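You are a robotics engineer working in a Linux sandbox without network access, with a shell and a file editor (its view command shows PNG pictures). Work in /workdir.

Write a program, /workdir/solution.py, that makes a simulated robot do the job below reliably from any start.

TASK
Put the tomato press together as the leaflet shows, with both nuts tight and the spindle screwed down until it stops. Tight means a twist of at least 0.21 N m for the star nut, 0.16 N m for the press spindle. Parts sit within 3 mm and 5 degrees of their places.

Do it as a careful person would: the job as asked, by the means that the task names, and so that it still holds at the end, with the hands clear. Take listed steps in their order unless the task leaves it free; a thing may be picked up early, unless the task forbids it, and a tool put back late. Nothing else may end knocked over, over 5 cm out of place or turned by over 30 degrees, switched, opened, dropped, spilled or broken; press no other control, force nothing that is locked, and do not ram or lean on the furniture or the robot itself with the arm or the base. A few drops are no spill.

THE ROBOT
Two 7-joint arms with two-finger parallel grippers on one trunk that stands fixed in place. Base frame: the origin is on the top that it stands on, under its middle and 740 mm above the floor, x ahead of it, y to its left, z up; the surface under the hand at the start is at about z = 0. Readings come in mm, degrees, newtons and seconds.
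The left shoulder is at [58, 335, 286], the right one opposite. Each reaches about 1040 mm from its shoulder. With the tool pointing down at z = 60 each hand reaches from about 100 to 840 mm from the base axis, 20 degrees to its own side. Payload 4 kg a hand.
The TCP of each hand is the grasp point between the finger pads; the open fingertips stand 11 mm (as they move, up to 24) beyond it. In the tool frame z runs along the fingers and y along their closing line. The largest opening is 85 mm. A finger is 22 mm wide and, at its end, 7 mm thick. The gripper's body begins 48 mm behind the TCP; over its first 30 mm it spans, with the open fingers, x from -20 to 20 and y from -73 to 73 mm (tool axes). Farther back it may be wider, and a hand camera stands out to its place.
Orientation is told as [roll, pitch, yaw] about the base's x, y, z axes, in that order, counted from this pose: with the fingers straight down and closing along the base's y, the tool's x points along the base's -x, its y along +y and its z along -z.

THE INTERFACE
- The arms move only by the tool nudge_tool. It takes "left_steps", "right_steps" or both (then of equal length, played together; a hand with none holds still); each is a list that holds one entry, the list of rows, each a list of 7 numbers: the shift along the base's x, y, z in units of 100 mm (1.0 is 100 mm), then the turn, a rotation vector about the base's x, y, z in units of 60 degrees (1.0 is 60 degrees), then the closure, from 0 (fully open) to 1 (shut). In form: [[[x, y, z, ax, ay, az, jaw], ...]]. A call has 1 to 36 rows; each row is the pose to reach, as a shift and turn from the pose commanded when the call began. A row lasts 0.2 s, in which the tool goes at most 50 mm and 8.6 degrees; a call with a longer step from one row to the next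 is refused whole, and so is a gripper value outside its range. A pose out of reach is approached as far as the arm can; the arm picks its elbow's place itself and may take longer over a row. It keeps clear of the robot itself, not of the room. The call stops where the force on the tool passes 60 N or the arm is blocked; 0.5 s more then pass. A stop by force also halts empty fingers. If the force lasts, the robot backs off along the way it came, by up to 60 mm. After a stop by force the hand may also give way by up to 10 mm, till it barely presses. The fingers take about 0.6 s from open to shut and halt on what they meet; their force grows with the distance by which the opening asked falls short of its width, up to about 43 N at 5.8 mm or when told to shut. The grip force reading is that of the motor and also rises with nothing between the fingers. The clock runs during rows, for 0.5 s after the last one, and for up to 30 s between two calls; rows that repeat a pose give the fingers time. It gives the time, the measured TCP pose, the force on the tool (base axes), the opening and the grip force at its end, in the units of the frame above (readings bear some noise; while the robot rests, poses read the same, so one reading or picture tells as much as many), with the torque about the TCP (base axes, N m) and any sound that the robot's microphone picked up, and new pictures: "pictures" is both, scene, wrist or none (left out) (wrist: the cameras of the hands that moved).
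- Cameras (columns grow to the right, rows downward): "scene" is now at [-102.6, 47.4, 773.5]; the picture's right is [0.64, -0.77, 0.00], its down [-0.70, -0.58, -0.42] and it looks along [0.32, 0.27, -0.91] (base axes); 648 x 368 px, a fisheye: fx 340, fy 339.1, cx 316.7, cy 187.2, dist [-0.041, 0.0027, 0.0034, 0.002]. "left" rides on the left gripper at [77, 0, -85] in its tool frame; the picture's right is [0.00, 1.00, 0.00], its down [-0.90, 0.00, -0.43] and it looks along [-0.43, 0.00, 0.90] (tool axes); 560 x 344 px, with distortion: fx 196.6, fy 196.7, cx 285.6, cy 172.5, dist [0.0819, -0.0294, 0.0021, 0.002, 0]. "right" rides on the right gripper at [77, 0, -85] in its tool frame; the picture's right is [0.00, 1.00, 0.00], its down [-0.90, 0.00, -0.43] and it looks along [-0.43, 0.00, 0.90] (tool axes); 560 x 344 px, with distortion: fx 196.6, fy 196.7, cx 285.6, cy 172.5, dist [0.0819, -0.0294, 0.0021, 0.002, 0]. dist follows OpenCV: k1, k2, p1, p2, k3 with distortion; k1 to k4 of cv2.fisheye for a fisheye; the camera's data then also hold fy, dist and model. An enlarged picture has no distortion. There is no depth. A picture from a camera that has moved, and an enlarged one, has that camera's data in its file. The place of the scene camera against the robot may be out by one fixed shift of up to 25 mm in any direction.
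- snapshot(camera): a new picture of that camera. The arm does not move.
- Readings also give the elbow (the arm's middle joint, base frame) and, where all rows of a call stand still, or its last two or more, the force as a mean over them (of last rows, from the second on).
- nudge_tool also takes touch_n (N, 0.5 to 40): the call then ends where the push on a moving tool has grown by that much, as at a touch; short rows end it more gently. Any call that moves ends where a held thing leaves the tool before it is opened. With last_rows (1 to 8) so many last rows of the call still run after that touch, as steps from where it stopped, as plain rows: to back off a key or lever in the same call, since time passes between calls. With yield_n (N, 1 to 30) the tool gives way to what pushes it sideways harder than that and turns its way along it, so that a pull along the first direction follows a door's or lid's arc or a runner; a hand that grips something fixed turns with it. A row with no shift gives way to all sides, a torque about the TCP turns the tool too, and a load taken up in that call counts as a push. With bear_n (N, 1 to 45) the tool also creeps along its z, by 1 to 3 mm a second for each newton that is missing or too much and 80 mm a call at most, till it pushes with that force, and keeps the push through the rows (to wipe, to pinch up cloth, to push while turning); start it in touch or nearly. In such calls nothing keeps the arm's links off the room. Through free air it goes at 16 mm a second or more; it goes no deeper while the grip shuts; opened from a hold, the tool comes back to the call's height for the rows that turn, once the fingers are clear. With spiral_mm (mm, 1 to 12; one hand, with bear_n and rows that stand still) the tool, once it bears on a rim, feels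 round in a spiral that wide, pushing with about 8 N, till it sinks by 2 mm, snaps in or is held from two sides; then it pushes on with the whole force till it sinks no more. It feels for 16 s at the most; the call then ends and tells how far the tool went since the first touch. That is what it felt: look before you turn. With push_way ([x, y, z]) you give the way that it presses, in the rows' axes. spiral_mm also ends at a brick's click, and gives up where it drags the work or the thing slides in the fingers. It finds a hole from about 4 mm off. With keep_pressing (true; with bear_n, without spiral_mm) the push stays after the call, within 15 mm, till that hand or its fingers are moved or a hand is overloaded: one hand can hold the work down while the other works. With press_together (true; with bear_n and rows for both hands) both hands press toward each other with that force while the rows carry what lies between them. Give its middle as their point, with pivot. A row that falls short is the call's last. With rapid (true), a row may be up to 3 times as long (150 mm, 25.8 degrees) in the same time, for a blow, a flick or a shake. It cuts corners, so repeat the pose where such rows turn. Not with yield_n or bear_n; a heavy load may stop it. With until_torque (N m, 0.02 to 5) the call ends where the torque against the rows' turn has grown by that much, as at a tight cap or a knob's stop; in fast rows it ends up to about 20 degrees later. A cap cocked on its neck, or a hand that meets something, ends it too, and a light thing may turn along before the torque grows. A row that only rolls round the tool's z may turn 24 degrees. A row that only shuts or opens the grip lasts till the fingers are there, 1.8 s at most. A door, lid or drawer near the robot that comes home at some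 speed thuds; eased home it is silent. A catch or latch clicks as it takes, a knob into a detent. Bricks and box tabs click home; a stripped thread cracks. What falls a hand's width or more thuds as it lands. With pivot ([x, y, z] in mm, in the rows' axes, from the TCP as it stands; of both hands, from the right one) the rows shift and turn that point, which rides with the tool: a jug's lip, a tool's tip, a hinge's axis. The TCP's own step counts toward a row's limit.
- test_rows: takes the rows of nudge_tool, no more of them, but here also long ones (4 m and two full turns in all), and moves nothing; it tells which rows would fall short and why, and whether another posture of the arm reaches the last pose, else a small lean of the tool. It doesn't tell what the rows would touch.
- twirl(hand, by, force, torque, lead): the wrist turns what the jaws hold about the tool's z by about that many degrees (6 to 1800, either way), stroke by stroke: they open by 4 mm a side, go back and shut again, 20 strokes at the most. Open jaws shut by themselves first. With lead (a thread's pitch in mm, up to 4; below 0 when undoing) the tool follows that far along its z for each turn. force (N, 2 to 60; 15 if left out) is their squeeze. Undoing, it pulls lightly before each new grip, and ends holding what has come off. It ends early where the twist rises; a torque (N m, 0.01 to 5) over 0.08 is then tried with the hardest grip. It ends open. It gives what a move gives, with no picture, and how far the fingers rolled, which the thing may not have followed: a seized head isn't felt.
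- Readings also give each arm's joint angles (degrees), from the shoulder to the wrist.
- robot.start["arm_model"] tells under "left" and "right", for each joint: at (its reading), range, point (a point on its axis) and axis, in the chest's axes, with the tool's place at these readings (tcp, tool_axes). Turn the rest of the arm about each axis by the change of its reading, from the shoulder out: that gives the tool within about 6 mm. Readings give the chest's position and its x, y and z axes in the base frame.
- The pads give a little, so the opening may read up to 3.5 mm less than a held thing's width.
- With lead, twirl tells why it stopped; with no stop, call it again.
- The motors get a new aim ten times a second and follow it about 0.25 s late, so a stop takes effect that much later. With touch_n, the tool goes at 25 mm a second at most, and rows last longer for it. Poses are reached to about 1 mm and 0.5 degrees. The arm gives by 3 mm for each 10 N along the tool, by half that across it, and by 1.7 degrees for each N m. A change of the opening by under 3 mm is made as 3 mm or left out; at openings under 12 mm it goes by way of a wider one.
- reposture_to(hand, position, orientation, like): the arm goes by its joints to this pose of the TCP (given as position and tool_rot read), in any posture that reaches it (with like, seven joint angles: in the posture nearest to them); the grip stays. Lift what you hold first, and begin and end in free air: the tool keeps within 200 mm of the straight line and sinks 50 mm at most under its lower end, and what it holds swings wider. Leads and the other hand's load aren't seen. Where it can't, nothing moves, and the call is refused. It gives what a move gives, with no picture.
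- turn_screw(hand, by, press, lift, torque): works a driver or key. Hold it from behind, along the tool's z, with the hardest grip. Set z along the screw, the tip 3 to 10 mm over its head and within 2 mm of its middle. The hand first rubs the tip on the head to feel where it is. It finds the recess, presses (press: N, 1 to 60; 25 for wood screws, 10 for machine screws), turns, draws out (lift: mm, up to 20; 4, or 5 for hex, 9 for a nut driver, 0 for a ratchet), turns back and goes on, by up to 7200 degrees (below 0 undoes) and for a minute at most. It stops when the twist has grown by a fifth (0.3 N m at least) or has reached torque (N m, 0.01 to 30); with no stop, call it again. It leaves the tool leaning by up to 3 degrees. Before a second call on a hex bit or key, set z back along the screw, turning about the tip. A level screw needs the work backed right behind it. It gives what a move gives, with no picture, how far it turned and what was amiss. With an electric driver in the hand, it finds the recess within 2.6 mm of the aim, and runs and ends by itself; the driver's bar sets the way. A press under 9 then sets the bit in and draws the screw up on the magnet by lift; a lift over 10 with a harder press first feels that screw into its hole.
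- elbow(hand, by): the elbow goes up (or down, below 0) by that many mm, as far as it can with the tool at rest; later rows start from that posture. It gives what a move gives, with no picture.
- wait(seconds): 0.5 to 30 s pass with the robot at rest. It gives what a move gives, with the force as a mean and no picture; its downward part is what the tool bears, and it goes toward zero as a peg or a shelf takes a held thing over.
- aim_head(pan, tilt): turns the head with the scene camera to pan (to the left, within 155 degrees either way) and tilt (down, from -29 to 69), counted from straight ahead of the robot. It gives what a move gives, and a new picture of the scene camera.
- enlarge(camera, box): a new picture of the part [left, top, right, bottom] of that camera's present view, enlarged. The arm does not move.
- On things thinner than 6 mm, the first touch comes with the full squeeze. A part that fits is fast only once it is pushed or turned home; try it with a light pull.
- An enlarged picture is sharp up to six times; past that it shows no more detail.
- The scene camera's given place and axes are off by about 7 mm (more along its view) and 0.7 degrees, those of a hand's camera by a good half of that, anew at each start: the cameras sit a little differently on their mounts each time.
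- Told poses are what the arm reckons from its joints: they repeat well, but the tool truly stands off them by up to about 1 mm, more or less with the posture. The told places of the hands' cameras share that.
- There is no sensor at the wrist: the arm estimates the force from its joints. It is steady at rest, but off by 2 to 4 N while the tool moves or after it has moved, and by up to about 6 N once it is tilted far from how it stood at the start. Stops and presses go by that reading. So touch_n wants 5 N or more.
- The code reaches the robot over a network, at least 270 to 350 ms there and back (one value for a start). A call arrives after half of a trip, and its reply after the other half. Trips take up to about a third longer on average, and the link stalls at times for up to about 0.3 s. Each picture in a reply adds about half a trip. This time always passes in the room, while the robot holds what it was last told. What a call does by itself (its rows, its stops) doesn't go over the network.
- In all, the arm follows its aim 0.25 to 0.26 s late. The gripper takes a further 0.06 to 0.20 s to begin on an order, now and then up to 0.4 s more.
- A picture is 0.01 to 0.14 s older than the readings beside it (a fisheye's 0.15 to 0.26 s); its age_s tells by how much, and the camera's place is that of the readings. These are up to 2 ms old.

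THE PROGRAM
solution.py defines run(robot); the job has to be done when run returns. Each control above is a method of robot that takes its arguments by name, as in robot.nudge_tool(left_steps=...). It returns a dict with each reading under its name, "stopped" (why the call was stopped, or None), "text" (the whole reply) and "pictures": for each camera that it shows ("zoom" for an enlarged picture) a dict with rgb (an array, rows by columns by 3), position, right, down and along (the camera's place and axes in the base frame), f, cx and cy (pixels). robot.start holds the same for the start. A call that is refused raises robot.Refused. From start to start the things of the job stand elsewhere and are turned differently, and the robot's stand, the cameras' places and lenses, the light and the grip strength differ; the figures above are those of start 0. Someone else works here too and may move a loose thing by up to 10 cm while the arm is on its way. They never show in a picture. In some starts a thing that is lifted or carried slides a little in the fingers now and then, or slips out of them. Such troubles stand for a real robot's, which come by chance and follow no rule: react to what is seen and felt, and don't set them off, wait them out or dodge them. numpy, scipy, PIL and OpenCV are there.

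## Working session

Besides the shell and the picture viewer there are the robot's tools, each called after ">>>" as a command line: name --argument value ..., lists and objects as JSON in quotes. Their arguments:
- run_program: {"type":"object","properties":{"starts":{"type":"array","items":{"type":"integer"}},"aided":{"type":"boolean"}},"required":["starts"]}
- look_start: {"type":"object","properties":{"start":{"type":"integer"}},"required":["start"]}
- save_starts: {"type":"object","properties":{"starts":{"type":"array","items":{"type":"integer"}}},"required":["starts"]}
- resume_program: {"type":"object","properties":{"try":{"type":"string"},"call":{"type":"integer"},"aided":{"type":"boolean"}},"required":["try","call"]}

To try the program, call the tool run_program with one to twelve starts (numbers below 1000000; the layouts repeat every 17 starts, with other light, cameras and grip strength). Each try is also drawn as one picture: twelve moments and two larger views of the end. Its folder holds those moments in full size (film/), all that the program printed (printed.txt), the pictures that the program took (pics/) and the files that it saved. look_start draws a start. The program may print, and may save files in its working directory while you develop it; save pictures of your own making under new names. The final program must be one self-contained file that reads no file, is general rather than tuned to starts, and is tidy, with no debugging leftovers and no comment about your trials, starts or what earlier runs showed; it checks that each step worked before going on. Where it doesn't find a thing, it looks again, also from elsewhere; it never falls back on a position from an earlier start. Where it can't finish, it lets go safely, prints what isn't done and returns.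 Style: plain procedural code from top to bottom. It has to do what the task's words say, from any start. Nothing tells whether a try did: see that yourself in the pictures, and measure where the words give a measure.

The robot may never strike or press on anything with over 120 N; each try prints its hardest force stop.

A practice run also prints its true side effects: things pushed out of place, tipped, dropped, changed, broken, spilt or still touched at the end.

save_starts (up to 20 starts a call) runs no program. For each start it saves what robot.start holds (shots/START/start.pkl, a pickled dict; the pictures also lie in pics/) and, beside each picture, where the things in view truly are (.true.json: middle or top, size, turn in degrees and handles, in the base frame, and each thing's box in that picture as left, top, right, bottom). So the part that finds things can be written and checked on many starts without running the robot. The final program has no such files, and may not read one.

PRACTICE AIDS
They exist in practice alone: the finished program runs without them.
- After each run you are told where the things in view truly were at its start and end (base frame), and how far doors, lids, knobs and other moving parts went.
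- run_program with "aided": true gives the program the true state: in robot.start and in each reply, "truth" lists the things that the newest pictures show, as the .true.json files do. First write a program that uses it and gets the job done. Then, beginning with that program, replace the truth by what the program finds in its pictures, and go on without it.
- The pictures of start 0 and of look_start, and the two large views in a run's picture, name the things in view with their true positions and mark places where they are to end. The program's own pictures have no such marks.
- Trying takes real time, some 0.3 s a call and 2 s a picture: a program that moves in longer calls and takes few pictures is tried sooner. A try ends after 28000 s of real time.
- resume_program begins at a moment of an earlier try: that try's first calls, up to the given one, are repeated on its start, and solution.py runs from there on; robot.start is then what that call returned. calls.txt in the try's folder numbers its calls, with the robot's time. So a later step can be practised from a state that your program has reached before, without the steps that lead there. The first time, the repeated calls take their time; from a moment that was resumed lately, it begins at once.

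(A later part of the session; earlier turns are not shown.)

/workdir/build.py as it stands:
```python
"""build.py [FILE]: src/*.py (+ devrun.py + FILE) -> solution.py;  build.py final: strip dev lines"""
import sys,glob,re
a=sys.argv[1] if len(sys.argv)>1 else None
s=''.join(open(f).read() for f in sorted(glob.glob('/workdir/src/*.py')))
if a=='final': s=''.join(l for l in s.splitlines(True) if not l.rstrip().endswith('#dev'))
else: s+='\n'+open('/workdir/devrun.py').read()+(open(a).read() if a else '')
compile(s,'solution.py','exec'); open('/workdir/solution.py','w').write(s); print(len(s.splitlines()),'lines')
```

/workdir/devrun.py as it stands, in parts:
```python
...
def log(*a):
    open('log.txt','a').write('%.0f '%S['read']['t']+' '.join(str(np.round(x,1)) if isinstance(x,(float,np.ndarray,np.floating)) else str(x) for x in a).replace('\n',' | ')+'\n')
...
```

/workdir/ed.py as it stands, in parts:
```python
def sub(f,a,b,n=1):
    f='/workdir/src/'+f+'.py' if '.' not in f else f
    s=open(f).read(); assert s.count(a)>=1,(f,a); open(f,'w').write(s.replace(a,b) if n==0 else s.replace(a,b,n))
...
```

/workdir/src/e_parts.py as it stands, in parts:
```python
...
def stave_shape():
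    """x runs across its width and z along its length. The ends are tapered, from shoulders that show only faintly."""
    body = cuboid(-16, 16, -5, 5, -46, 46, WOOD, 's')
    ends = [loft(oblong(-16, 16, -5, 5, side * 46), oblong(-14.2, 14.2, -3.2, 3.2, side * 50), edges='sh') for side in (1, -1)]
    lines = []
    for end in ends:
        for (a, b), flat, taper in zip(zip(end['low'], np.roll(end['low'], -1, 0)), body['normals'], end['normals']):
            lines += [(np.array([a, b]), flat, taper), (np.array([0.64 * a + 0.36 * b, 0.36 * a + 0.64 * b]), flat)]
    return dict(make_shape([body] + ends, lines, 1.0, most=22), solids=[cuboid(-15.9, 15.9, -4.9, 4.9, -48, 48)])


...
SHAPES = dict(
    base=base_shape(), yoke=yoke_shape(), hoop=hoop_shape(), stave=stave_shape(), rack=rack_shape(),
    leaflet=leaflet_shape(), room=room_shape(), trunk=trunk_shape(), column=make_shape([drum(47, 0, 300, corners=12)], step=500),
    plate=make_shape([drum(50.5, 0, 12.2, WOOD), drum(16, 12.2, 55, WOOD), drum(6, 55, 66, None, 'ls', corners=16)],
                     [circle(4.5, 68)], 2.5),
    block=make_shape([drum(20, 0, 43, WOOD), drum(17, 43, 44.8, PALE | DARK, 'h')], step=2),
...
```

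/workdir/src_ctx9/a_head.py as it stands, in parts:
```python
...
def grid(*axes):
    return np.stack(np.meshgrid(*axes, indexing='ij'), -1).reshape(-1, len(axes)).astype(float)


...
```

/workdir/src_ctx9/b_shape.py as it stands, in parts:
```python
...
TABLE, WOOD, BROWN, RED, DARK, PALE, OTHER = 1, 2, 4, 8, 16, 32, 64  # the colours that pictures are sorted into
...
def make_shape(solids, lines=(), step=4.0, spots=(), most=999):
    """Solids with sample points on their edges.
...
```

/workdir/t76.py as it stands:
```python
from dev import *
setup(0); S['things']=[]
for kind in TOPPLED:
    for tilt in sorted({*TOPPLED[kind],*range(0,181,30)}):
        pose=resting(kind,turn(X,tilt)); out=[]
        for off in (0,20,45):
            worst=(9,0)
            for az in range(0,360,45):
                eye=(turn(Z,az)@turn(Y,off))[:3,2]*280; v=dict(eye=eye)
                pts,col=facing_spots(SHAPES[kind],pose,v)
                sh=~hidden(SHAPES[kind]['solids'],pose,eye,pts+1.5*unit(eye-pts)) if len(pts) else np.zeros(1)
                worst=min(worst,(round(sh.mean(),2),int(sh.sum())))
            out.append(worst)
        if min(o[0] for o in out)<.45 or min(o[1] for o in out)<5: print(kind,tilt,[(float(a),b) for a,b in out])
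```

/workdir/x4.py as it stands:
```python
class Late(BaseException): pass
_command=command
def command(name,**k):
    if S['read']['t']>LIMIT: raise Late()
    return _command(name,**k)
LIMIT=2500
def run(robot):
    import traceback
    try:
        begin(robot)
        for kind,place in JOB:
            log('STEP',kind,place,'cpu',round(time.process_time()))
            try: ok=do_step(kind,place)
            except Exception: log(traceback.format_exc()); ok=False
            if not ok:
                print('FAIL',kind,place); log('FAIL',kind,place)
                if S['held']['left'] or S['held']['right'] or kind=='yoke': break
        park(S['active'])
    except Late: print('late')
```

```bash
cd /workdir; cat src/f_move.py; cat all.sh lg.sh; cat t72.py
```

```text
# ---------------------------------------------------------------- room to move

def bounds(thing):
    """The corners of the box round a thing, and the inverse of its pose."""
    if thing.get('bounds', [None])[0] is not thing['pose']:
        corners = apply(thing['pose'], SHAPES[thing['kind']]['corners']).astype(np.float32)
        thing['bounds'] = thing['pose'], corners.min(0), corners.max(0), inv(thing['pose']).astype(np.float32)
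    return thing['bounds'][1:]


def room_at(points, skip=(), most=20):
    """How far points are from the nearest thing on the table, up to the most."""
    flat = np.ascontiguousarray(points.reshape(-1, 3).T, np.float32)
    room = np.full(flat.shape[1], most, np.float32)
    low, high = flat.min(1) - most, flat.max(1) + most
    for thing in S['things']:
        first, last, back = bounds(thing)
        if (first > high).any() or (last < low).any() or thing.get('hand') or any(thing is other for other in skip):
            continue
        near = np.flatnonzero(((flat > first[:, None] - most) & (flat < last[:, None] + most)).all(0))
        local = back[:3, :3] @ flat[:, near] + back[:3, 3:]
        for solid in SHAPES[thing['kind']]['solids'] if len(near) else []:
            close = np.flatnonzero(((local > solid['box'][0] - most) & (local < solid['box'][1] + most)).all(0))
            apart = (solid['planes'][:, :3] @ local[:, close] - solid['planes'][:, 3:]).max(0)
            room[near[close]] = np.minimum(room[near[close]], apart)
    return room.reshape(points.shape[:-1])


def clutter_room(points):
    """How far points are from the low things of no known kind."""
    cells = (points[..., 1::-1] - CELLS[0, :2]) / 5
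    return np.maximum(lookup(S['clutter'], cells), points[..., 2] - 25)


def from_rod(points, a, b):
    """How far points are from the straight line between a and b."""
    along = (((points - a) * (b - a)).sum(-1) / np.square(b - a).sum(-1)).clip(0, 1)
    return np.linalg.norm(points - a - along[..., None] * (b - a), axis=-1)


def note_rest(hand):
    """Note where an arm's links are while it waits."""
    tool, places, _ = forward(hand, joints(hand)[None])
    S['rods'][hand] = [(places[0, 1], places[0, 3], 55), (places[0, 3], places[0, 5], 55), (places[0, 5], tool[0, :3, 3], 90)]


def room_from_robot(points, hand):
    """How far points are from the other arm, where it last came to rest."""
    rods = S['rods'][OTHER_HAND[hand]]
    flat = np.ascontiguousarray(points.reshape(-1, 3).T)
    low, high = flat.min(1) - 130, flat.max(1) + 130
    return np.min([np.full(points.shape[:-1], 99.0)]
                  + [from_rod(points, a, b) - radius for a, b, radius in rods
                     if (np.maximum(a, b) > low).all() and (np.minimum(a, b) < high).all()], 0)


def hand_room(hand, poses, opening, skip=()):
    """The least room around the hand at each of these poses."""
    points, needs = hand_points(int(round(opening)))
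    points = apply(poses, points)
    room = np.minimum(room_at(points, skip, 23), clutter_room(points))
    room = np.minimum(room, room_from_robot(points[:, ::3], hand).min(1)[:, None]) - needs
    return np.minimum(room.min(1), np.where(needs > 0, points[..., 2] + 2, 99).min(1))


@functools.cache
def thing_points(kind):
    return skin(SHAPES[kind]['solids'], 9)


def load_room(hand, thing, poses, skip=()):
    """The least room around a carried thing at each of these poses of it."""
    points = apply(poses, thing_points(thing['kind']))
    return np.minimum(room_at(points, [thing, *skip]), room_from_robot(points, hand)).min(1)


def arm_room(hand, places):
    """The least room around the arm's links, for a stack of joint places."""
    parts = span(0, 1, 0.125)[:, None]
    links = [places[:, None, a] + parts * (places[:, None, b] - places[:, None, a]) for a, b in ((1, 3), (3, 5), (5, 6))]
    points = np.concatenate(links, 1)
    own = [thing for thing in S['things'] if thing.get('arm') == hand]
    room = np.minimum(np.minimum(room_at(points, own, 80), points[..., 2]), room_from_robot(points, hand))
    column = from_rod(links[2], np.r_[arm_foot(hand), 0], np.r_[arm_foot(hand), 300]) - 47
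    return np.minimum(room.min(1), column.min(1)) - 50


# ---------------------------------------------------------------- travel

SAFE_HEIGHT = 128.0  # above all that may stand loose on the table


def to_polar(hand, poses):
    """Bearing and distance from the arm's foot, height, the fingers' lean (two parts) and the roll about them."""
    out = poses[..., :2, 3] - arm_foot(hand)
    bearing = heading(out)
    local = Rotation.from_rotvec(-bearing[..., None] * Z, degrees=True).as_matrix() @ poses[..., :3, :3]
    swing = unit(np.cross(-Z, local[..., 2])) * np.degrees(np.arccos(-local[..., 2, 2:].clip(-1, 1)))
    upright = Rotation.from_rotvec(-swing, degrees=True).as_matrix() @ local
    return np.stack([bearing, np.linalg.norm(out, axis=-1), poses[..., 2, 3], swing[..., 0], swing[..., 1],
                     heading(upright[..., 0])], -1)


def from_polar(hand, polar):
    """The poses for a stack of such figures; at no roll the camera is on the outer side."""
    polar = np.array(polar, float)
    turns = [polar[:, :1] * Z, polar[:, 3:6] * [1, 1, 0], (polar[:, 5:] + 180) * Z]
    bearing, swing, roll = (Rotation.from_rotvec(t, degrees=True).as_matrix() for t in turns)
    poses = np.tile(np.eye(4), (len(polar), 1, 1))
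    poses[:, :3, :3] = bearing @ swing @ roll @ DOWN[:3, :3]
    poses[:, :3, 3] = np.r_[arm_foot(hand), 0] + bearing[:, :, 0] * polar[:, 1:2] + polar[:, 2:3] * Z
    return poses


def postures(hand, poses):
    """Elbow-up joint angles for these poses, and what each costs; a pose out of reach costs 999."""
    polar = to_polar(hand, poses)
    q = np.tile([0.0, 30, 0, 90, 0, 60, 0], (len(poses), 1))
    q[:, 0], q[:, 6] = -SIDE[hand] * polar[:, 0], -SIDE[hand] * polar[:, 5].clip(-150, 150)
    q, miss, places = solve(hand, poses, q, 14)
    limits = np.array(S['arm'][hand]['range'], float)
    limits[5, 0] = 0
    spare = np.minimum(q - limits[:, 0], limits[:, 1] - q)
    room = arm_room(hand, places)
    cost = np.maximum(0, 1 - spare / [20, 20, 100, 30, 60, 20, 25]).sum(1) + np.maximum(0, 1 - room / 25)
    return q, np.where((miss < 0.5) & (spare > [4, 4, 4, 2.2, 4, 4, 4]).all(1) & (room > 4), cost, 999)


def links_are_clear(hand, places):
    """Whether the arm's links have room all through these postures; they need less if they start with little."""
    room = arm_room(hand, places)
    return room.min() > min(room[0] - 8, 0)


def follows(hand, poses, q):
    """The joint angles after these poses if the arm can follow them from q, else None."""
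    q, trail = q[None], [forward(hand, q[None])[1][0]]
    for pose in poses:
        q, miss, places = solve(hand, pose, q, 4)
        if miss[0] > 1.5:
            return None
        trail.append(places[0])
    return q[0] if links_are_clear(hand, np.array(trail)) else None


def way_room(hand, poses):
    """The least room around the hand and its load at each pose."""
    room = np.minimum(hand_room(hand, poses, max(gap(hand), 85 * (1 - S['jaw'][hand]))), poses[:, 2, 3] - 20)
    thing = S['held'][hand]
    if thing:
        carried = poses @ thing['grip']
        room = np.min([room, load_room(hand, thing, carried), apply(carried, SHAPES[thing['kind']]['corners'])[..., 2].min(1)], 0)
    return room


def is_clear(hand, poses, growth=0.25):
    """Whether the hand has room on this way; it needs less near the ends if it is tight there."""
    room = way_room(hand, poses)
    needs = [min(room[end], 6) - 2 + growth * (distance(poses, poses[end]) + angle(poses, poses[end])) for end in (0, -1)]
    return (room >= np.minimum(np.minimum(*needs), 16)).all()


def lowest(hand, tool):
    """The height of the lowest point of the hand and its load."""
    points, thing = hand_points(int(round(gap(hand))))[0], S['held'][hand]
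    if thing:
        points = np.vstack([points, apply(thing['grip'], SHAPES[thing['kind']]['corners'])])
    return apply(tool, points)[:, 2].min()


def eased(fine):
    """Rows along these closely spaced poses that start and end gently."""
    length = np.r_[0, np.cumsum(np.maximum(distance(fine[:-1], fine[1:]) / 43, angle(fine[:-1], fine[1:]) / 7.2))]
    steps = np.r_[0.4, np.ones(max(0, int(np.ceil(length[-1] - 1.25)))), 0.6, 0.25]
    index = np.interp(np.cumsum(steps) / steps.sum() * length[-1], length, np.arange(len(fine)))
    return list(fine[np.round(index).astype(int)]) if length[-1] > 0.005 else []


def polar_way(hand, first, last):
    """Rows round the arm's foot, from one set of polar figures to another."""
    return eased(from_polar(hand, first + span(0, 1, 0.002)[:, None] * (last - first)))


def way_up(hand, pose, q, height):
    """The end of a straight way up from this pose, with nothing lower than the height, and the joint angles there; or None."""
    rise = height - lowest(hand, pose)
    if rise <= 0:
        return pose, q
    outward, back = unit(pose[:3, 3] * [1, 1, 0] - np.r_[arm_foot(hand), 0]), -pose[:3, 2] * [1, 1, 0]
    across = np.cross(Z, outward)
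    for aside in (0 * X, back, -0.5 * outward, 0.5 * outward, 0.6 * across, -0.6 * across, 2 * back, -1.2 * outward, 1.2 * outward):
        top = shift(*rise * (Z + aside)) @ pose
        poses = np.array([pose] + line(pose, top, 20))
        angles = follows(hand, poses, q)
        if angles is not None and is_clear(hand, poses, 0):
            return top, angles
    return None


def way_by_rows(hand, start, goal, q, like, heights):
    """The shortest clear way round the arm's foot, at one of the heights, that ends near a posture; or None."""
    first, last = to_polar(hand, start), to_polar(hand, goal)
    last[5] += 360 * np.round((first[5] - SIDE[hand] * (like[6] - q[6]) - last[5]) / 360)
    for height in heights:
        stops = [first] + [np.r_[end[:2], height, end[3:]] for end in (first, last) if height] + [last]
        poses = [pose for a, b in zip(stops[:-1], stops[1:]) for pose in polar_way(hand, a, b)]
        if is_clear(hand, np.array([start] + poses + [goal])):
            angles = follows(hand, poses, q)
            if angles is not None and np.abs(angles - like)[[1, 3, 5]].max() < 8 and np.abs(angles - like).max() < 40:
                return poses
    return None


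def way_by_joints(hand, start, goal):
    """Postures that lead from one to another, if need be by way of a raised or a folded arm; or None."""
    stops = [[None] + [np.r_[-SIDE[hand] * to_polar(hand, forward(hand, q[None])[0][0])[0], middle, q[6]]
                       for middle in ([-2, 0, 84, 0, 88], [-24, 0, 112, 0, 92])] for q in (start, goal)]
    ways = [[q for q in (start, first, last, goal) if q is not None] for first in stops[0] for last in stops[1]]
    for way in sorted(ways, key=lambda way: np.abs(np.diff(way, axis=0)).max(1).sum()):
        legs = list(zip(way[:-1], way[1:]))
        tools, places, _ = forward(hand, np.vstack([np.linspace(a, b, 2 + int(np.abs(b - a).max() / 3)) for a, b in legs]))
        if is_clear(hand, tools) and links_are_clear(hand, places):
            return [q for a, b in legs for q in np.linspace(a, b, 2 + int(np.abs(b - a)[:6].max() / 60))[1:]]
    return None


def reposture(hand, q):
    """Move the arm by its joints. Returns whether it got there."""
    pose = forward(hand, q[None])[0][0]
    orientation = Rotation.from_matrix(pose[:3, :3] @ DOWN[:3, :3]).as_euler('xyz', degrees=True)
    return not command('reposture_to', hand=hand, position=pose[:3, 3].tolist(), orientation=orientation.tolist(), like=q.tolist())


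def straight(a, b):
    return eased(np.array([a] + line(a, b, 1, 0.2)))


def travel(hand, goal, like=None):
    """Take the hand to the goal through free air, to end near a posture. Returns whether it got there."""
    if arm_room(hand, forward(hand, joints(hand)[None])[1])[0] < 0:
        command('elbow', hand=hand, by=60)
        log('  elbow', joints(hand), arm_room(hand, forward(hand, joints(hand)[None])[1]), S['read']['text'][:150])  #dev
    start = tool_pose(hand)
    like = postures(hand, goal[None])[0][0] if like is None else like
    poses = way_by_rows(hand, start, goal, joints(hand), like, [None])
    if poses is None:
        up, down = way_up(hand, start, joints(hand), SAFE_HEIGHT), way_up(hand, goal, like, SAFE_HEIGHT)
        if not up:
            draw_back(hand)
        if not up or not down:
            log('  no way', 'up' if not up else 'down', to_polar(hand, start), to_polar(hand, goal))  #dev
            return False
        top = max(up[0][2, 3], down[0][2, 3])
        across = way_by_rows(hand, up[0], down[0], up[1], down[1], [None, top] + [z for z in (200, 270, 350, 430) if z > top + 20])
        if across is None:
            stops = way_by_joints(hand, up[1], down[1])
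            log('  by joints', stops and len(stops), joints(hand).round(), like.round())  #dev
            if not stops or play(hand, straight(start, up[0])) or not all(reposture(hand, q) for q in stops):
                return False
            poses = straight(tool_pose(hand), goal)
        else:
            poses = straight(start, up[0]) + across + straight(down[0], goal)
    return not play(hand, poses) and distance(tool_pose(hand), goal) < 6


def go_over(hand, tool, height, back=0.0):
    """Travel to above this pose of the tool, drawn back along the fingers, with nothing lower than the height."""
    near = tool @ shift(0, 0, -back)
    q = follows(hand, line(tool, near), postures(hand, tool[None])[0][0])
    top = q is not None and way_up(hand, near, q, height)
    return bool(top) and travel(hand, *top)
python3 $1 0 1 2 3 4 5 6 7 8 > /tmp/o1 2>&1 &  python3 $1 9 10 11 12 13 14 15 16 > /tmp/o2 2>&1; wait; cat /tmp/o1 /tmp/o2 | cut -c1-${2:-500}
# lg.sh RUN [from] [to] [width]: the log in short
grep -v "pic \|   fit\|cand\|task l\|by joints\|  feel\|lifted\|  gap\|  base\|SOUND\|  load\|STOPPED twirl" runs/$1/log.txt | awk -v a=${2:-0} -v b=${3:-99999} '$1>=a && $1<=b' | sed 's/stopped: the twist at the wrist rose to the torque asked for/TQ/; s/TRUE-est/T/; s/  */ /g' | cut -c1-${4:-120}
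from dev import *
import dev
out=[]
dev.log=lambda *a: out.append(a); dev.check=lambda t:''
for s in map(int,sys.argv[1:]):
    V=survey(s); out.clear(); t0=time.time()
    S.update(seated=[],spout=np.zeros(3),held=dict(left=None,right=None))
    S['things']=[dict(kind='trunk', pose=np.eye(4))] + [dict(kind='column', arm=hand, pose=shift(*arm_foot(hand))) for hand in SIDE]
    S['things'].append(find_room(V)); S['things']+=find_leaflets(V)
    for k in ('base','yoke'):
        t0=time.time(); discover(k,V,[unexplained(v) for v in V])
    t=[t for t in truth(s) if t['name']=='press yoke'][0]
    print(s,[(np.round(middle_of(y)-t['centre']),round(tilt_of(y['pose'])),round(y['support'],2)) for y in things('yoke')],'cpu',round(time.time()-t0,1))
```

```bash
cd /workdir; for r in 013 014 015 016 017 018 019 020 021; do for d in runs/${r}_*; do echo -n "$(basename $d): "; grep -h "  lost" $d/log.txt 2>/dev/null | awk '{printf "%s@%s ", $3,$1}'; echo -n " picks=$(grep -c ' pick ' $d/log.txt 2>/dev/null)"; echo; done; done; cat src/d_arm.py | head -125
```

```text
013_start17: yoke@1376  picks=31
013_start18:  picks=34
013_start20: stave@442 stave@653  picks=37
013_start21: stave@804 stave@1563  picks=49
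013_start22:  picks=36
013_start23:  picks=36
013_start24: stave@342 stave@646 yoke@1242 stave@1302  picks=49
013_start26: stave@558 stave@1020  picks=31
013_start28: stave@589 stave@735 stave@1093 stave@1149  picks=48
013_start29:  picks=35
013_start30: stave@812 stave@828  picks=38
013_start32:  picks=30
014_*:  picks=
015_start13: block@138 stave@246 stave@302 stave@461 stave@1476  picks=45
015_start15:  picks=8
015_start3: plate@111 block@212 yoke@372 nut@537 spindle@1233  picks=17
015_start5: plate@83 block@198 yoke@536  picks=5
015_start6:  picks=8
016_start1: plate@108 block@195 yoke@303 nut@383  picks=11
016_start12: plate@82 block@137 yoke@319 nut@391  picks=10
016_start14: plate@88 block@148 yoke@202 nut@300  picks=9
016_start6:  picks=8
016_start9: plate@90 block@146 yoke@229 nut@544  picks=12
017_start34: stave@446 spindle@2210  picks=36
017_start36:  picks=31
017_start42: stave@641 stave@765 stave@804  picks=34
017_start44:  picks=25
017_start48: spindle@1666  picks=36
017_start50: stave@759 stave@798 nut@1351  picks=36
018_start52:  picks=34
018_start54: stave@377  picks=35
018_start55: stave@437 stave@591  picks=23
018_start56:  picks=33
018_start58:  picks=38
018_start64:  picks=34
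019_start55: stave@485 stave@712 stave@893 stave@980 stave@1002  picks=37
019_start57:  picks=34
019_start60: stave@844  picks=33
019_start62: stave@445 stave@849  picks=35
019_start63: block@120 block@227 spindle@1697  picks=38
019_start66:  picks=32
020_start68: stave@571 yoke@1132  picks=36
020_start70:  picks=33
020_start76: stave@346  picks=29
020_start78: stave@466  picks=26
020_start82:  picks=34
020_start84:  picks=32
021_start85: plate@81 stave@618 stave@1174  picks=33
021_start89:  picks=35
021_start91:  picks=32
021_start92: stave@934 nut@1107 nut@1350  picks=35
021_start96: stave@434  picks=34
021_start97: stave@452  picks=34

# ---------------------------------------------------------------- the arms

SIDE = {'left': 1, 'right': -1}
OTHER_HAND = {'left': 'right', 'right': 'left'}


def arm_foot(hand):
    return np.array(S['arm'][hand]['point'][0][:2])


@functools.cache
def joint_table(hand):
    """For each joint: its reading in the arm's model, a point on its axis, the axis, and that as a cross product."""
    model = S['arm'][hand]
    axes = unit(np.array(model['axis'], float))
    return [(at, np.array(point), axis, np.cross(np.eye(3), axis)) for at, point, axis in zip(model['at'], model['point'], axes)]


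def forward(hand, q):
    """Tool poses, joint places and joint axes for a stack of joint angles."""
    rot, move = np.eye(3) * np.ones((len(q), 1, 1)), S['chest']
    places, axes = np.zeros((2, len(q), 7, 3))
    for j, (at, point, axis, cross) in enumerate(joint_table(hand)):
        places[:, j], axes[:, j] = rot @ point + move, rot @ axis
        a = np.radians(q[:, j] - at)[:, None, None]
        rot = rot + rot @ (np.sin(a) * cross + (1 - np.cos(a)) * (cross @ cross))
        move = places[:, j] - rot @ point
    tool = np.eye(4) * np.ones((len(q), 1, 1))
    tool[:, :3, :3] = rot @ np.array(S['arm'][hand]['tool_axes']).T
    tool[:, :3, 3] = rot @ np.array(S['arm'][hand]['tcp']) + move
    return tool, places, axes


def solve(hand, goals, q, rounds):
    """Joint angles for the goals by least joint motion from q, as the arm itself finds them."""
    limits = np.array(S['arm'][hand]['range']) + [2, -2]
    limits[3, 0] = 14
    for n in range(rounds + 1):
        tool, places, axes = forward(hand, q)
        error = np.hstack([(goals[..., :3, 3] - tool[:, :3, 3]) / 300, np.radians(rotvec(tool, goals))])
        if n == rounds or np.abs(error).max() < 2e-4:
            return q, 300 * np.linalg.norm(error, axis=1), places
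        jac = np.concatenate([np.cross(axes, tool[:, None, :3, 3] - places) / 300, axes], 2)
        step = (jac @ np.linalg.solve(np.swapaxes(jac, 1, 2) @ jac + 5e-4 * np.eye(6), error[..., None]))[..., 0]
        step *= np.minimum(1, 0.4 / np.maximum(np.abs(step).max(1, keepdims=True), 1e-9))
        q = np.clip(q + np.degrees(step), limits[:, 0], limits[:, 1])


def tool_pose(hand):
    pose = shift(*S['read'][hand + '_position'])
    pose[:3, :3] = Rotation.from_euler('xyz', S['read'][hand + '_tool_rot'], degrees=True).as_matrix() @ DOWN[:3, :3]
    return pose


def joints(hand):
    return np.array(S['read'][hand + '_joint angles'], float)


def gap(hand):
    return S['read'][hand + '_finger_gap']


def force(hand):
    return np.array(S['read'][hand + '_wrist_force'], float)


def line(a, b, mm=46.0, degrees=8.0):
    """Poses along the straight way from a to b, without a itself."""
    rot = rotvec(a, b)
    count = int(max(1, np.ceil(distance(a, b) / mm), np.ceil(np.linalg.norm(rot) / degrees)))
    poses = []
    for part in np.arange(1, count + 1) / count:
        pose = twist(np.r_[0, 0, 0, np.radians(rot) * part]) @ a
        pose[:3, 3] = a[:3, 3] + part * (b[:3, 3] - a[:3, 3])
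        poses.append(pose)
    return poses



def command(name, **arguments):
    """Work one of the robot's controls. Returns why it stopped short or was refused, if so."""
    try:
        S['read'] = getattr(S['robot'], name)(**arguments)
    except S['robot'].Refused as refusal:
        log('  REFUSED', name, refusal)  #dev
        return str(refusal)
    if S['read']['stopped'] and 'as was asked' not in S['read']['stopped']: log('  STOPPED', name, S['read']['stopped'])  #dev
    if 'sound' in S['read']['text'] or 'heard' in S['read']['text']: log('  SOUND', S['read']['text'][-200:])  #dev
    return S['read']['stopped']


def play(hand, poses, **options):
    """Send the hand through these poses. Returns why it stopped short, if it did."""
    poses = np.array(poses)
    while len(poses):
        start = tool_pose(hand)
        rows = np.c_[(poses[:36, :3, 3] - start[:3, 3]) / 100, rotvec(start, poses[:36]) / 60]
        steps = np.diff(np.vstack([np.zeros(6), rows]), axis=0)
        allowed = (np.linalg.norm(steps[:, :3], axis=1) < 0.499) & (np.linalg.norm(steps[:, 3:], axis=1) < 0.143)
        count = np.r_[allowed, False].argmin()
        if not count:
            return 'the arm fell short'
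        rows = np.c_[rows[:count], np.full(count, S['jaw'][hand])]
        stopped = command('nudge_tool', **{hand + '_steps': [rows.tolist()]}, **options)
        if stopped:
            return stopped
        poses = poses[count:]
    return None


def aim_jaws(hand, opening):
    """The opening that the hand takes up during its next move."""
    S['jaw'][hand] = float(np.clip(1 - opening / 85, 0, 1))


def set_jaws(hand, opening):
    aim_jaws(hand, opening)
    play(hand, [tool_pose(hand)] * 2)
```

```bash
cd /workdir; for d in runs/017_* runs/018_* runs/019_* runs/020_* runs/021_*; do python3 - $d <<'E'
import sys,re
L=open(sys.argv[1]+'/log.txt').read().splitlines()
for i,l in enumerate(L):
    if '  lost' in l:
        j=max(k for k in range(i) if ' pick ' in L[k])
        ev=[re.sub(r' +',' ',x)[:34] for x in L[j+1:i] if any(w in x for w in ('lifted','STOPPED','  load','seat height','twirl','sits'))]
        nx=[x for x in L[i:i+400] if 'fallen' in x or ' pick ' in x][:1]
        print(sys.argv[1][5:],re.sub(r' +',' ',L[j])[:60],'|',[e.split()[0]+':'+e.split()[1]+(' '+' '.join(e.split()[2:])[:22] if 'STOP' in e else '') for e in ev][-3:],l.split()[0],'->',re.sub(r' +',' ',nx[0])[:50] if nx else '')
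E
done 2>&1 | cut -c1-230
```

```text
017_start34 437 pick stave left [ 9.9 998.5 5. ] aim 1 lean 33.0 open 43 | ['443:lifted', '446:STOPPED nudge_tool stopped in'] 446 -> 459 fallen stave [181.7 653.6 100.4] 62.3 0.66 0.2
017_start34 2202 pick spindle left [427.1 159.6 17.9] aim None lean 71.6 | ['2208:lifted', '2210:STOPPED nudge_tool stopped in'] 2210 -> 2215 fallen spindle [485. 228.8 37. ] 180.0 0.59 0
017_start42 633 pick stave left [ 51.5 767.7 5. ] aim 1 lean 33.0 open 4 | ['640:lifted', '641:STOPPED nudge_tool stopped in'] 641 -> 644 fallen stave [ 48.4 768.6 5. ] 90.0 0.72 0.31 
017_start42 758 pick stave left [ 51.4 767.3 50. ] aim None lean 0.0 ope | ['764:lifted', '765:STOPPED nudge_tool stopped in'] 765 -> 773 fallen stave [ 24.6 841.5 16. ] 90.0 0.93 0.43
017_start42 796 pick stave left [ 24.6 841.5 16. ] aim 2 lean 15.0 open  | ['802:lifted', '804:STOPPED nudge_tool stopped in'] 804 -> 809 fallen stave [ 47.4 849.4 5. ] 90.0 0.81 0.43 
017_start48 1590 pick spindle left [ 52.6 768.3 17.9] aim None lean 71.6 | ['1663:STOPPED twirl the grip shut o', '1663:twirl', '1666:sits'] 1666 -> 1709 fallen spindle [312. 571.7 103.7] 11.7 0.59 0
017_start50 753 pick stave left [369.8 586.7 5. ] aim 1 lean 33.0 open 4 | ['759:STOPPED nudge_tool stopped in', '759:lifted'] 759 -> 762 fallen stave [371.2 586. 5. ] 90.0 0.77 0.33 T
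017_start50 783 pick stave left [372. 587.1 5. ] aim 1 lean 33.0 open 43 | ['790:lifted', '798:STOPPED reposture_to stopped ('] 798 -> 800 fallen stave [432.1 555.2 5. ] 90.0 0.89 0.45 
017_start50 1341 pick nut left [ 292.6 -120.5 11. ] aim None lean 0.0 op | ['1347:lifted', '1351:STOPPED nudge_tool stopped in'] 1351 -> 
018_start54 361 pick stave left [410. 528.4 5. ] aim 1 lean 33.0 open 43 | ['368:lifted', '373:load', '377:STOPPED nudge_tool stopped in'] 377 -> 381 fallen stave [386.9 450.4 5. ] 90.0 0.77 0.27 
018_start55 428 pick stave left [317.6 480.8 5. ] aim 2 lean 0.0 open 43 | ['435:lifted', '437:STOPPED nudge_tool stopped in'] 437 -> 443 fallen stave [292.2 465.3 5. ] 90.0 0.77 0.35 
018_start55 584 pick stave left [365.6 642.6 50. ] aim None lean 0.0 ope | ['591:STOPPED nudge_tool stopped in', '591:lifted'] 591 -> 598 pick stave left [369.9 645.8 50. ] aim None le
019_start55 476 pick stave left [233.8 394.7 5. ] aim 2 lean 18.0 open 4 | ['483:lifted', '485:STOPPED nudge_tool stopped in'] 485 -> 489 fallen stave [303.5 436.1 73.4] 39.4 0.90 0.39
019_start55 704 pick stave left [318.8 481.6 5. ] aim 2 lean 0.0 open 43 | ['710:lifted', '712:STOPPED nudge_tool stopped in'] 712 -> 715 fallen stave [344.4 497.4 14.5] 91.0 0.79 0.33
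019_start55 884 pick stave left [390. 617.4 5. ] aim 1 lean 33.0 open 43 | ['891:lifted', '893:STOPPED nudge_tool stopped in'] 893 -> 897 fallen stave [350.9 602.1 5. ] 90.0 0.73 0.32 
019_start55 974 pick stave left [604.1 236.6 5. ] aim 1 lean 33.0 open 4 | ['980:STOPPED nudge_tool stopped in', '980:lifted'] 980 -> 983 fallen stave [602.6 238.4 5. ] 90.0 0.68 0.28 
019_start55 995 pick stave left [603.1 239.6 5. ] aim 2 lean 0.0 open 43 | ['1001:lifted', '1002:STOPPED nudge_tool stopped in'] 1002 -> 1007 fallen stave [611.5 233.4 5. ] 90.0 0.80 0.39
019_start60 835 pick stave left [ 198.1 1128.2 5. ] aim 1 lean 33.0 open | ['842:lifted', '844:STOPPED nudge_tool stopped in'] 844 -> 847 fallen stave [ 200.1 1054.7 23.3] 100.7 0.88 0
019_start62 438 pick stave left [410.5 750. 5. ] aim 1 lean 33.0 open 43 | ['445:STOPPED nudge_tool stopped in', '445:lifted'] 445 -> 449 fallen stave [428.3 768.6 5. ] 90.0 0.77 0.31 
019_start62 841 pick stave left [390.5 972.6 5. ] aim 1 lean 33.0 open 4 | ['847:lifted', '849:STOPPED nudge_tool stopped in'] 849 -> 851 fallen stave [367.2 962.9 12.9] 83.9 0.90 0.42
019_start63 107 pick block left [356. 161.9 22.4] aim None lean 20.0 ope | ['114:STOPPED nudge_tool stopped in', '114:lifted'] 120 -> 138 fallen block [275.7 598.4 99.2] 148.5 0.61 0.1
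019_start63 217 pick block left [371.6 73.9 22.4] aim None lean 0.0 open | ['223:lifted', '227:STOPPED nudge_tool stopped in'] 227 -> 231 fallen block [430.6 211.5 22.4] 0.0 0.93 0.39 
019_start63 1688 pick spindle left [ 87.4 190.4 17.9] aim 1 lean 46.4 op | ['1695:lifted', '1697:STOPPED nudge_tool stopped in'] 1697 -> 
020_start68 563 pick stave left [369.8 774.2 50. ] aim None lean 0.0 ope | ['570:lifted', '571:STOPPED nudge_tool stopped in'] 571 -> 576 fallen stave [444.9 807.3 27.3] 65.6 0.69 0.29
020_start68 1124 pick yoke left [ 197.2 1165.7 32. ] aim 1 lean 28.7 ope | ['1130:lifted', '1132:STOPPED nudge_tool stopped in'] 1132 -> 1136 fallen yoke [ 275.1 1075.1 32. ] 0.0 0.87 0.3
020_start76 341 pick stave left [128.6 735.8 5. ] aim 2 lean 0.0 open 43 | [] 346 -> 350 fallen stave [ 60.5 789.4 5. ] 90.0 0.76 0.34 
020_start78 455 pick stave left [ 60. 837.6 5. ] aim 1 lean 33.0 open 43 | ['462:lifted', '466:STOPPED reposture_to stopped ('] 466 -> 470 fallen stave [ 96.2 752. 5. ] 90.0 0.73 0.41 
021_start85 71 pick plate left [ 65.1 217.8 33. ] aim 1 lean 40.0 open 4 | ['78:lifted', '81:STOPPED nudge_tool stopped in '] 81 -> 
021_start85 612 pick stave left [405.3 831.4 5. ] aim 1 lean 33.0 open 4 | ['618:STOPPED nudge_tool stopped in', '618:lifted'] 618 -> 622 fallen stave [402.5 828.9 5. ] 90.0 0.75 0.33 
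021_start85 1164 pick stave left [312.5 971.9 5. ] aim 1 lean 33.0 open  | ['1171:lifted', '1174:STOPPED nudge_tool stopped in'] 1174 -> 1177 fallen stave [428.4 947.5 5. ] 90.0 0.93 0.48
021_start92 926 pick stave left [730. 536.5 5. ] aim 1 lean 33.0 open 43 | ['934:STOPPED nudge_tool stopped in', '934:lifted'] 934 -> 937 fallen stave [731.2 538.6 5. ] 90.0 0.81 0.41 
021_start92 1101 pick nut left [326.7 62.5 11. ] aim None lean 0.0 open  | ['1107:STOPPED nudge_tool stopped in', '1107:lifted'] 1107 -> 1110 fallen nut [387.1 69.9 11. ] 0.0 0.75 0.18 
021_start92 1343 pick nut left [517.4 220.9 11. ] aim None lean 0.0 open | ['1349:lifted', '1350:STOPPED nudge_tool stopped in'] 1350 -> 
021_start96 429 pick stave left [ 68.7 733. 50. ] aim None lean 0.0 open | [] 434 -> 445 fallen stave [ 13.9 741.6 5. ] 90.0 0.78 0.28 
021_start97 446 pick stave left [ 360.5 1003.6 16.6] aim 1 lean 32.9 ope | ['452:STOPPED nudge_tool stopped in', '452:lifted'] 452 -> 457 fallen stave [ 357.3 1004.1 17.4] 88.4 0.78 0.
```

```bash
cd /workdir; cat ed.py; cat > /tmp/e.py <<'E'
from ed import *
sub('e_parts',"""    return dict(make_shape([body] + ends, lines, 1.0, most=22), solids""","""    spots = [(grid([-8, 0, 8], [0], [50 * side]), side * Z, WOOD) for side in (1, -1)]
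    return dict(make_shape([body] + ends, lines, 1.0, spots, 22), solids""")
E
PYTHONPATH=/workdir python3 /tmp/e.py; python3 build.py x4.py; python3 t76.py; cat dev.py | head -80; cat t73.py; cat t40.py
```

```text
def sub(f,a,b,n=1):
    f='/workdir/src/'+f+'.py' if '.' not in f else f
    s=open(f).read(); assert s.count(a)>=1,(f,a); open(f,'w').write(s.replace(a,b) if n==0 else s.replace(a,b,n))
def redo(f,name,text):
    """replace the top-level function 'name' in file f by text"""
    import re
    f='/workdir/src/'+f+'.py'; s=open(f).read(); a=s.index('def '+name+'(')
    m=re.search(r'\n\n\n(?=\S)',s[a:]); b=a+m.start()+1 if m else len(s)
    open(f,'w').write(s[:a]+text.strip('\n')+'\n'+s[b:])
2412 lines
stave 0 [(0.33, 3), (0.6, 9), (0.6, 9)]
stave 30 [(0.71, 15), (0.33, 3), (0.6, 9)]
stave 60 [(1.0, 21), (0.71, 15), (0.33, 3)]
stave 150 [(1.0, 15), (1.0, 3), (1.0, 3)]
stave 180 [(1.0, 3), (1.0, 3), (1.0, 3)]
hoop 30 [(1.0, 20), (1.0, 20), (0.0, 0)]
hoop 60 [(1.0, 20), (0.0, 0), (0.0, 0)]
hoop 90 [(0.0, 0), (0.0, 0), (0.0, 0)]
hoop 120 [(0.0, 0), (0.0, 0), (0.0, 0)]
hoop 150 [(0.0, 0), (0.0, 0), (0.0, 0)]
hoop 180 [(0.0, 0), (0.0, 0), (0.0, 0)]
import json,pickle,glob,sys,time,os
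for _f in sorted(glob.glob('/workdir/'+os.environ.get('SRC','src')+'/[a-y]_*.py')): exec(compile(open(_f).read(),_f,'exec'))
job_survey=survey
np.set_printoptions(precision=2,suppress=True,linewidth=170)
MOUNT=np.eye(4); MOUNT[:3,:3]=np.array([[0,1,0],[-.9028,0,-.43],[-.43,0,.9028]]).T; MOUNT[:3,3]=77,0,-85
def rawview(p,rgb,fix=np.eye(4),opening=85.2):
    cam=np.eye(4); cam[:3,:3]=np.array([p['right'],p['down'],p['along']]).T; cam[:3,3]=p['position']
    c=cam@fix
    v=dict(told=cam,eye=c[:3,3],axes=c[:3,:3],f=p['f'],centre=np.array([p['cx'],p['cy']])-.5,tone=tones(rgb),rgb=rgb)
    v['open']=np.pad(np.ones((340,556),np.uint8),2)
    if opening is not None: v['open']&=~covered(v,[(hand_solids(opening)[:7],c@inv(MOUNT))],3)
    return v
def loadview(f,fix=np.eye(4),opening=85.2):
    return rawview(json.load(open(f[:-4]+'.json')),cv2.imread(f)[...,::-1].copy(),fix,opening)
def setfix(v,fix):
    c=v['told']@fix; v['eye']=c[:3,3]; v['axes']=c[:3,:3]
def overlay(v,items,sc=2,others=(),gamma=1):
    im=cv2.resize((255*(v['rgb'][...,::-1]/255.)**gamma).astype('u1'),None,fx=sc,fy=sc,interpolation=cv2.INTER_CUBIC)
    for n,(sh,pose) in enumerate(items):
        i=shown_edges(sh,pose,v,others); i=i[in_sight(v,apply(pose,sh['points'][i]))] if len(i) else i; px=project(v,apply(pose,sh['points'][i]))[0]
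        for p in (px+.5)*sc-.5: cv2.circle(im,(int(round(p[0])),int(round(p[1]))),1,[(0,255,0),(255,255,0),(255,0,255),(0,255,255)][n%4],-1)
    return im
def sheet(ims,cols,f='/workdir/pics/a.png'):
    H=max(i.shape[0] for i in ims);W=max(i.shape[1] for i in ims)
    M=np.zeros(((len(ims)+cols-1)//cols*H,cols*W,3),np.uint8)
    for k,i in enumerate(ims): M[k//cols*H:k//cols*H+i.shape[0],k%cols*W:k%cols*W+i.shape[1]]=i
    cv2.imwrite(f,M)
def plane(v,o,a,b,ur,vr,s,gs=10,gamma=1):
    U,V=np.meshgrid(np.arange(ur[0],ur[1],1/s),np.arange(vr[0],vr[1],1/s))
    im=lookup(v['rgb'][...,::-1].copy(),project(v,np.array(o)+U[...,None]*np.array(a)+V[...,None]*np.array(b))[0])
    im=(255*(im/255.)**gamma).astype('u1'); g=im.copy()
    for x in range(-600,600,gs):
        cv2.line(g,(int((x-ur[0])*s),0),(int((x-ur[0])*s),5000),(0,255,255),1);cv2.line(g,(0,int((x-vr[0])*s)),(5000,int((x-vr[0])*s)),(0,255,255),1)
    im=cv2.addWeighted(im,.75,g,.25,0)
    for x in range(-600,600,gs):
        cv2.putText(im,str(x),(int((x-ur[0])*s)-8,10),0,.33,(255,255,0));cv2.putText(im,str(x),(0,int((x-vr[0])*s)+3),0,.33,(255,255,0))
    return im
from scipy.optimize import least_squares
import builtins
def parfit(build,par,free,views,fixes=None,reaches=(4,3,2,1.5,1,.7,.7),verbose=True):
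    """build(par)->[(shape,pose)]; fixes: name->list of views whose hand-eye twist is par[name+i]"""
    G=globals(); par=dict(par)
    def setcams(p):
        for n,vs in (fixes or {}).items():
            for v in vs: setfix(v,twist(np.array([p[n+str(i)] for i in range(6)])*np.repeat([1,np.pi/180],3)))
    for reach in reaches:
        rec=[]; G['round']=lambda x:(rec.append(builtins.round(x)),rec[-1])[1]
        items=build(par); setcams(par); obs=[]
        for v in views:
            for n,(sh,pose) in enumerate(items):
                if 'only' in v and n not in v['only']: continue
                i=shown_edges(sh,pose,v,[(s['solids'],q) for m,(s,q) in enumerate(items) if m!=n and 'only' not in v])
                if len(i): i=i[in_sight(v,apply(pose,sh['points'][i]))]
                if len(i)<3: continue
                px,nm,off,cl,dp=find_edges(v,apply(pose,sh['points'][i]),sh['along'][i]@pose[:3,:3].T,reach)
                obs.append((v,n,i,px+nm*off[:,None],nm,np.sqrt(cl)*dp/v['f']))
        def res(x):
            p=dict(par,**dict(zip(free,x))); it=iter(rec); G['round']=lambda x:next(it)
            items=build(p); setcams(p)
            return np.concatenate([((project(v,apply(items[n][1],items[n][0]['points'][i]))[0]-px)*nm).sum(1)*w for v,n,i,px,nm,w in obs]+[(x-x0)*.05])
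        x0=np.array([par[k] for k in free],float)
        r=least_squares(res,x0,loss='cauchy',f_scale=reach/5,max_nfev=6,diff_step=None)
        par.update(zip(free,r.x)); del G['round']
    setcams(par)
    if verbose: print('med',np.median(np.abs(r.fun)).round(3),{k:float(np.round(par[k],2)) for k in free})
    return par
def told_mount(start,hand):
    d=pickle.load(open(f'/workdir/shots/{start}/start.pkl','rb')); S['read']=d; p=d['pictures'][hand]
    return inv(tool_pose(hand))@rawview(p,p['rgb'])['told']
def six(p,n): return twist(np.array([p[n+str(i)] for i in range(6)])*np.repeat([1,np.pi/180],3))
def fingers(p):
    L=[]
    for s in (1,-1):
        m=np.array([1,s,1])
        for pts in ([[11,p['yi'],6],[11,p['yi'],p['zb']],[11,p['yo'],p['zb']],[11,p['yo'],p['zt']],[11,p['yi'],p['zt']]],
                    [[-11,p['fy'],6],[-11,p['fy'],-20]],[[7,p['fy'],p['zf']],[-6,p['fy'],p['zf']]],
                    [[11,0,p['mv']],[11,p['m1'],p['mz']],[11,p['m2'],p['mz']],[11,p['m2'],p['mz']-2.5]]):
            L.append((np.array(pts)*m,X))
        L.append((closed(ring(p['hr'],0,8))[:,[2,0,1]]+[11,s*p['hy'],p['hz']],X))
    return make_shape([cuboid(-1,1,-1,1,-200,-199,'dark','')],L,1.5)
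from dev import *
# t73.py run x y z half pic pic ...: crops round a point
R=records(sys.argv[1]); P=np.array(sys.argv[2:5],float); half=float(sys.argv[5]); ims=[]
for i in map(int,sys.argv[6:]):
    p=R[i]; v=view_of(p); c=project(v,P[None])[0][0]; s=200/(half/grain(v,P))
    M=np.array([[s,0,200-s*c[0]],[0,s,200-s*c[1]]])
    im=cv2.warpAffine((255*(v['rgb'][...,::-1]/255.)**.7).astype('u1'),M,(400,400),flags=cv2.INTER_CUBIC)
    cv2.putText(im,'%d t%.0f %s'%(i,p['t'],p['tag']),(5,15),0,.5,(255,255,255)); ims.append(im)
sheet(ims,4)
from dev import *
# t40.py run t1 t2 ...: pictures nearest in time (first of that time, optional tag after ':'), overlay of the model before the fit
R=records(sys.argv[1]); ims=[]
for a in sys.argv[2:]:
    t,_,tag=a.partition(':')
    i=min((i for i in range(len(R)) if R[i]['tag'].startswith(tag)),key=lambda i:abs(R[i]['t']-float(t))); p=R[i]; v=view_of(p)
    im=overlay(v,[(SHAPES[t['kind']],t['pose']) for t in p['things'] if t['kind'] in COUNTS and not os.environ.get('RAW')],1.6)
    cv2.putText(im,'%d t%.0f %s'%(i,p['t'],p['tag']),(5,15),0,.5,(255,255,255)); ims.append(im)
sheet(ims,2)
```

```bash
cd /workdir; python3 - <<'E'
from dev import *
s=SHAPES['stave']; print(np.c_[s['spots'],s['spot_normals']][np.abs(s['spot_normals'][:,2])>.3]); print(len(s['spots']))
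E
```

```text
[[ -8.     0.    50.     0.     0.     1.  ]
 [  0.     0.    50.     0.     0.     1.  ]
 [  8.     0.    50.     0.     0.     1.  ]
 [ -8.     0.   -50.    -0.    -0.    -1.  ]
 [  0.     0.   -50.    -0.    -0.    -1.  ]
 [  8.     0.   -50.    -0.    -0.    -1.  ]
 [-16.     0.   -38.33   0.     0.     1.  ]
 [-16.     0.   -23.     0.     0.     1.  ]
 [-16.     0.    -7.67   0.     0.     1.  ]
 [-16.     0.     7.67   0.     0.     1.  ]
 [-16.     0.    23.     0.     0.     1.  ]
 [-16.     0.    38.33   0.     0.     1.  ]]
42
```

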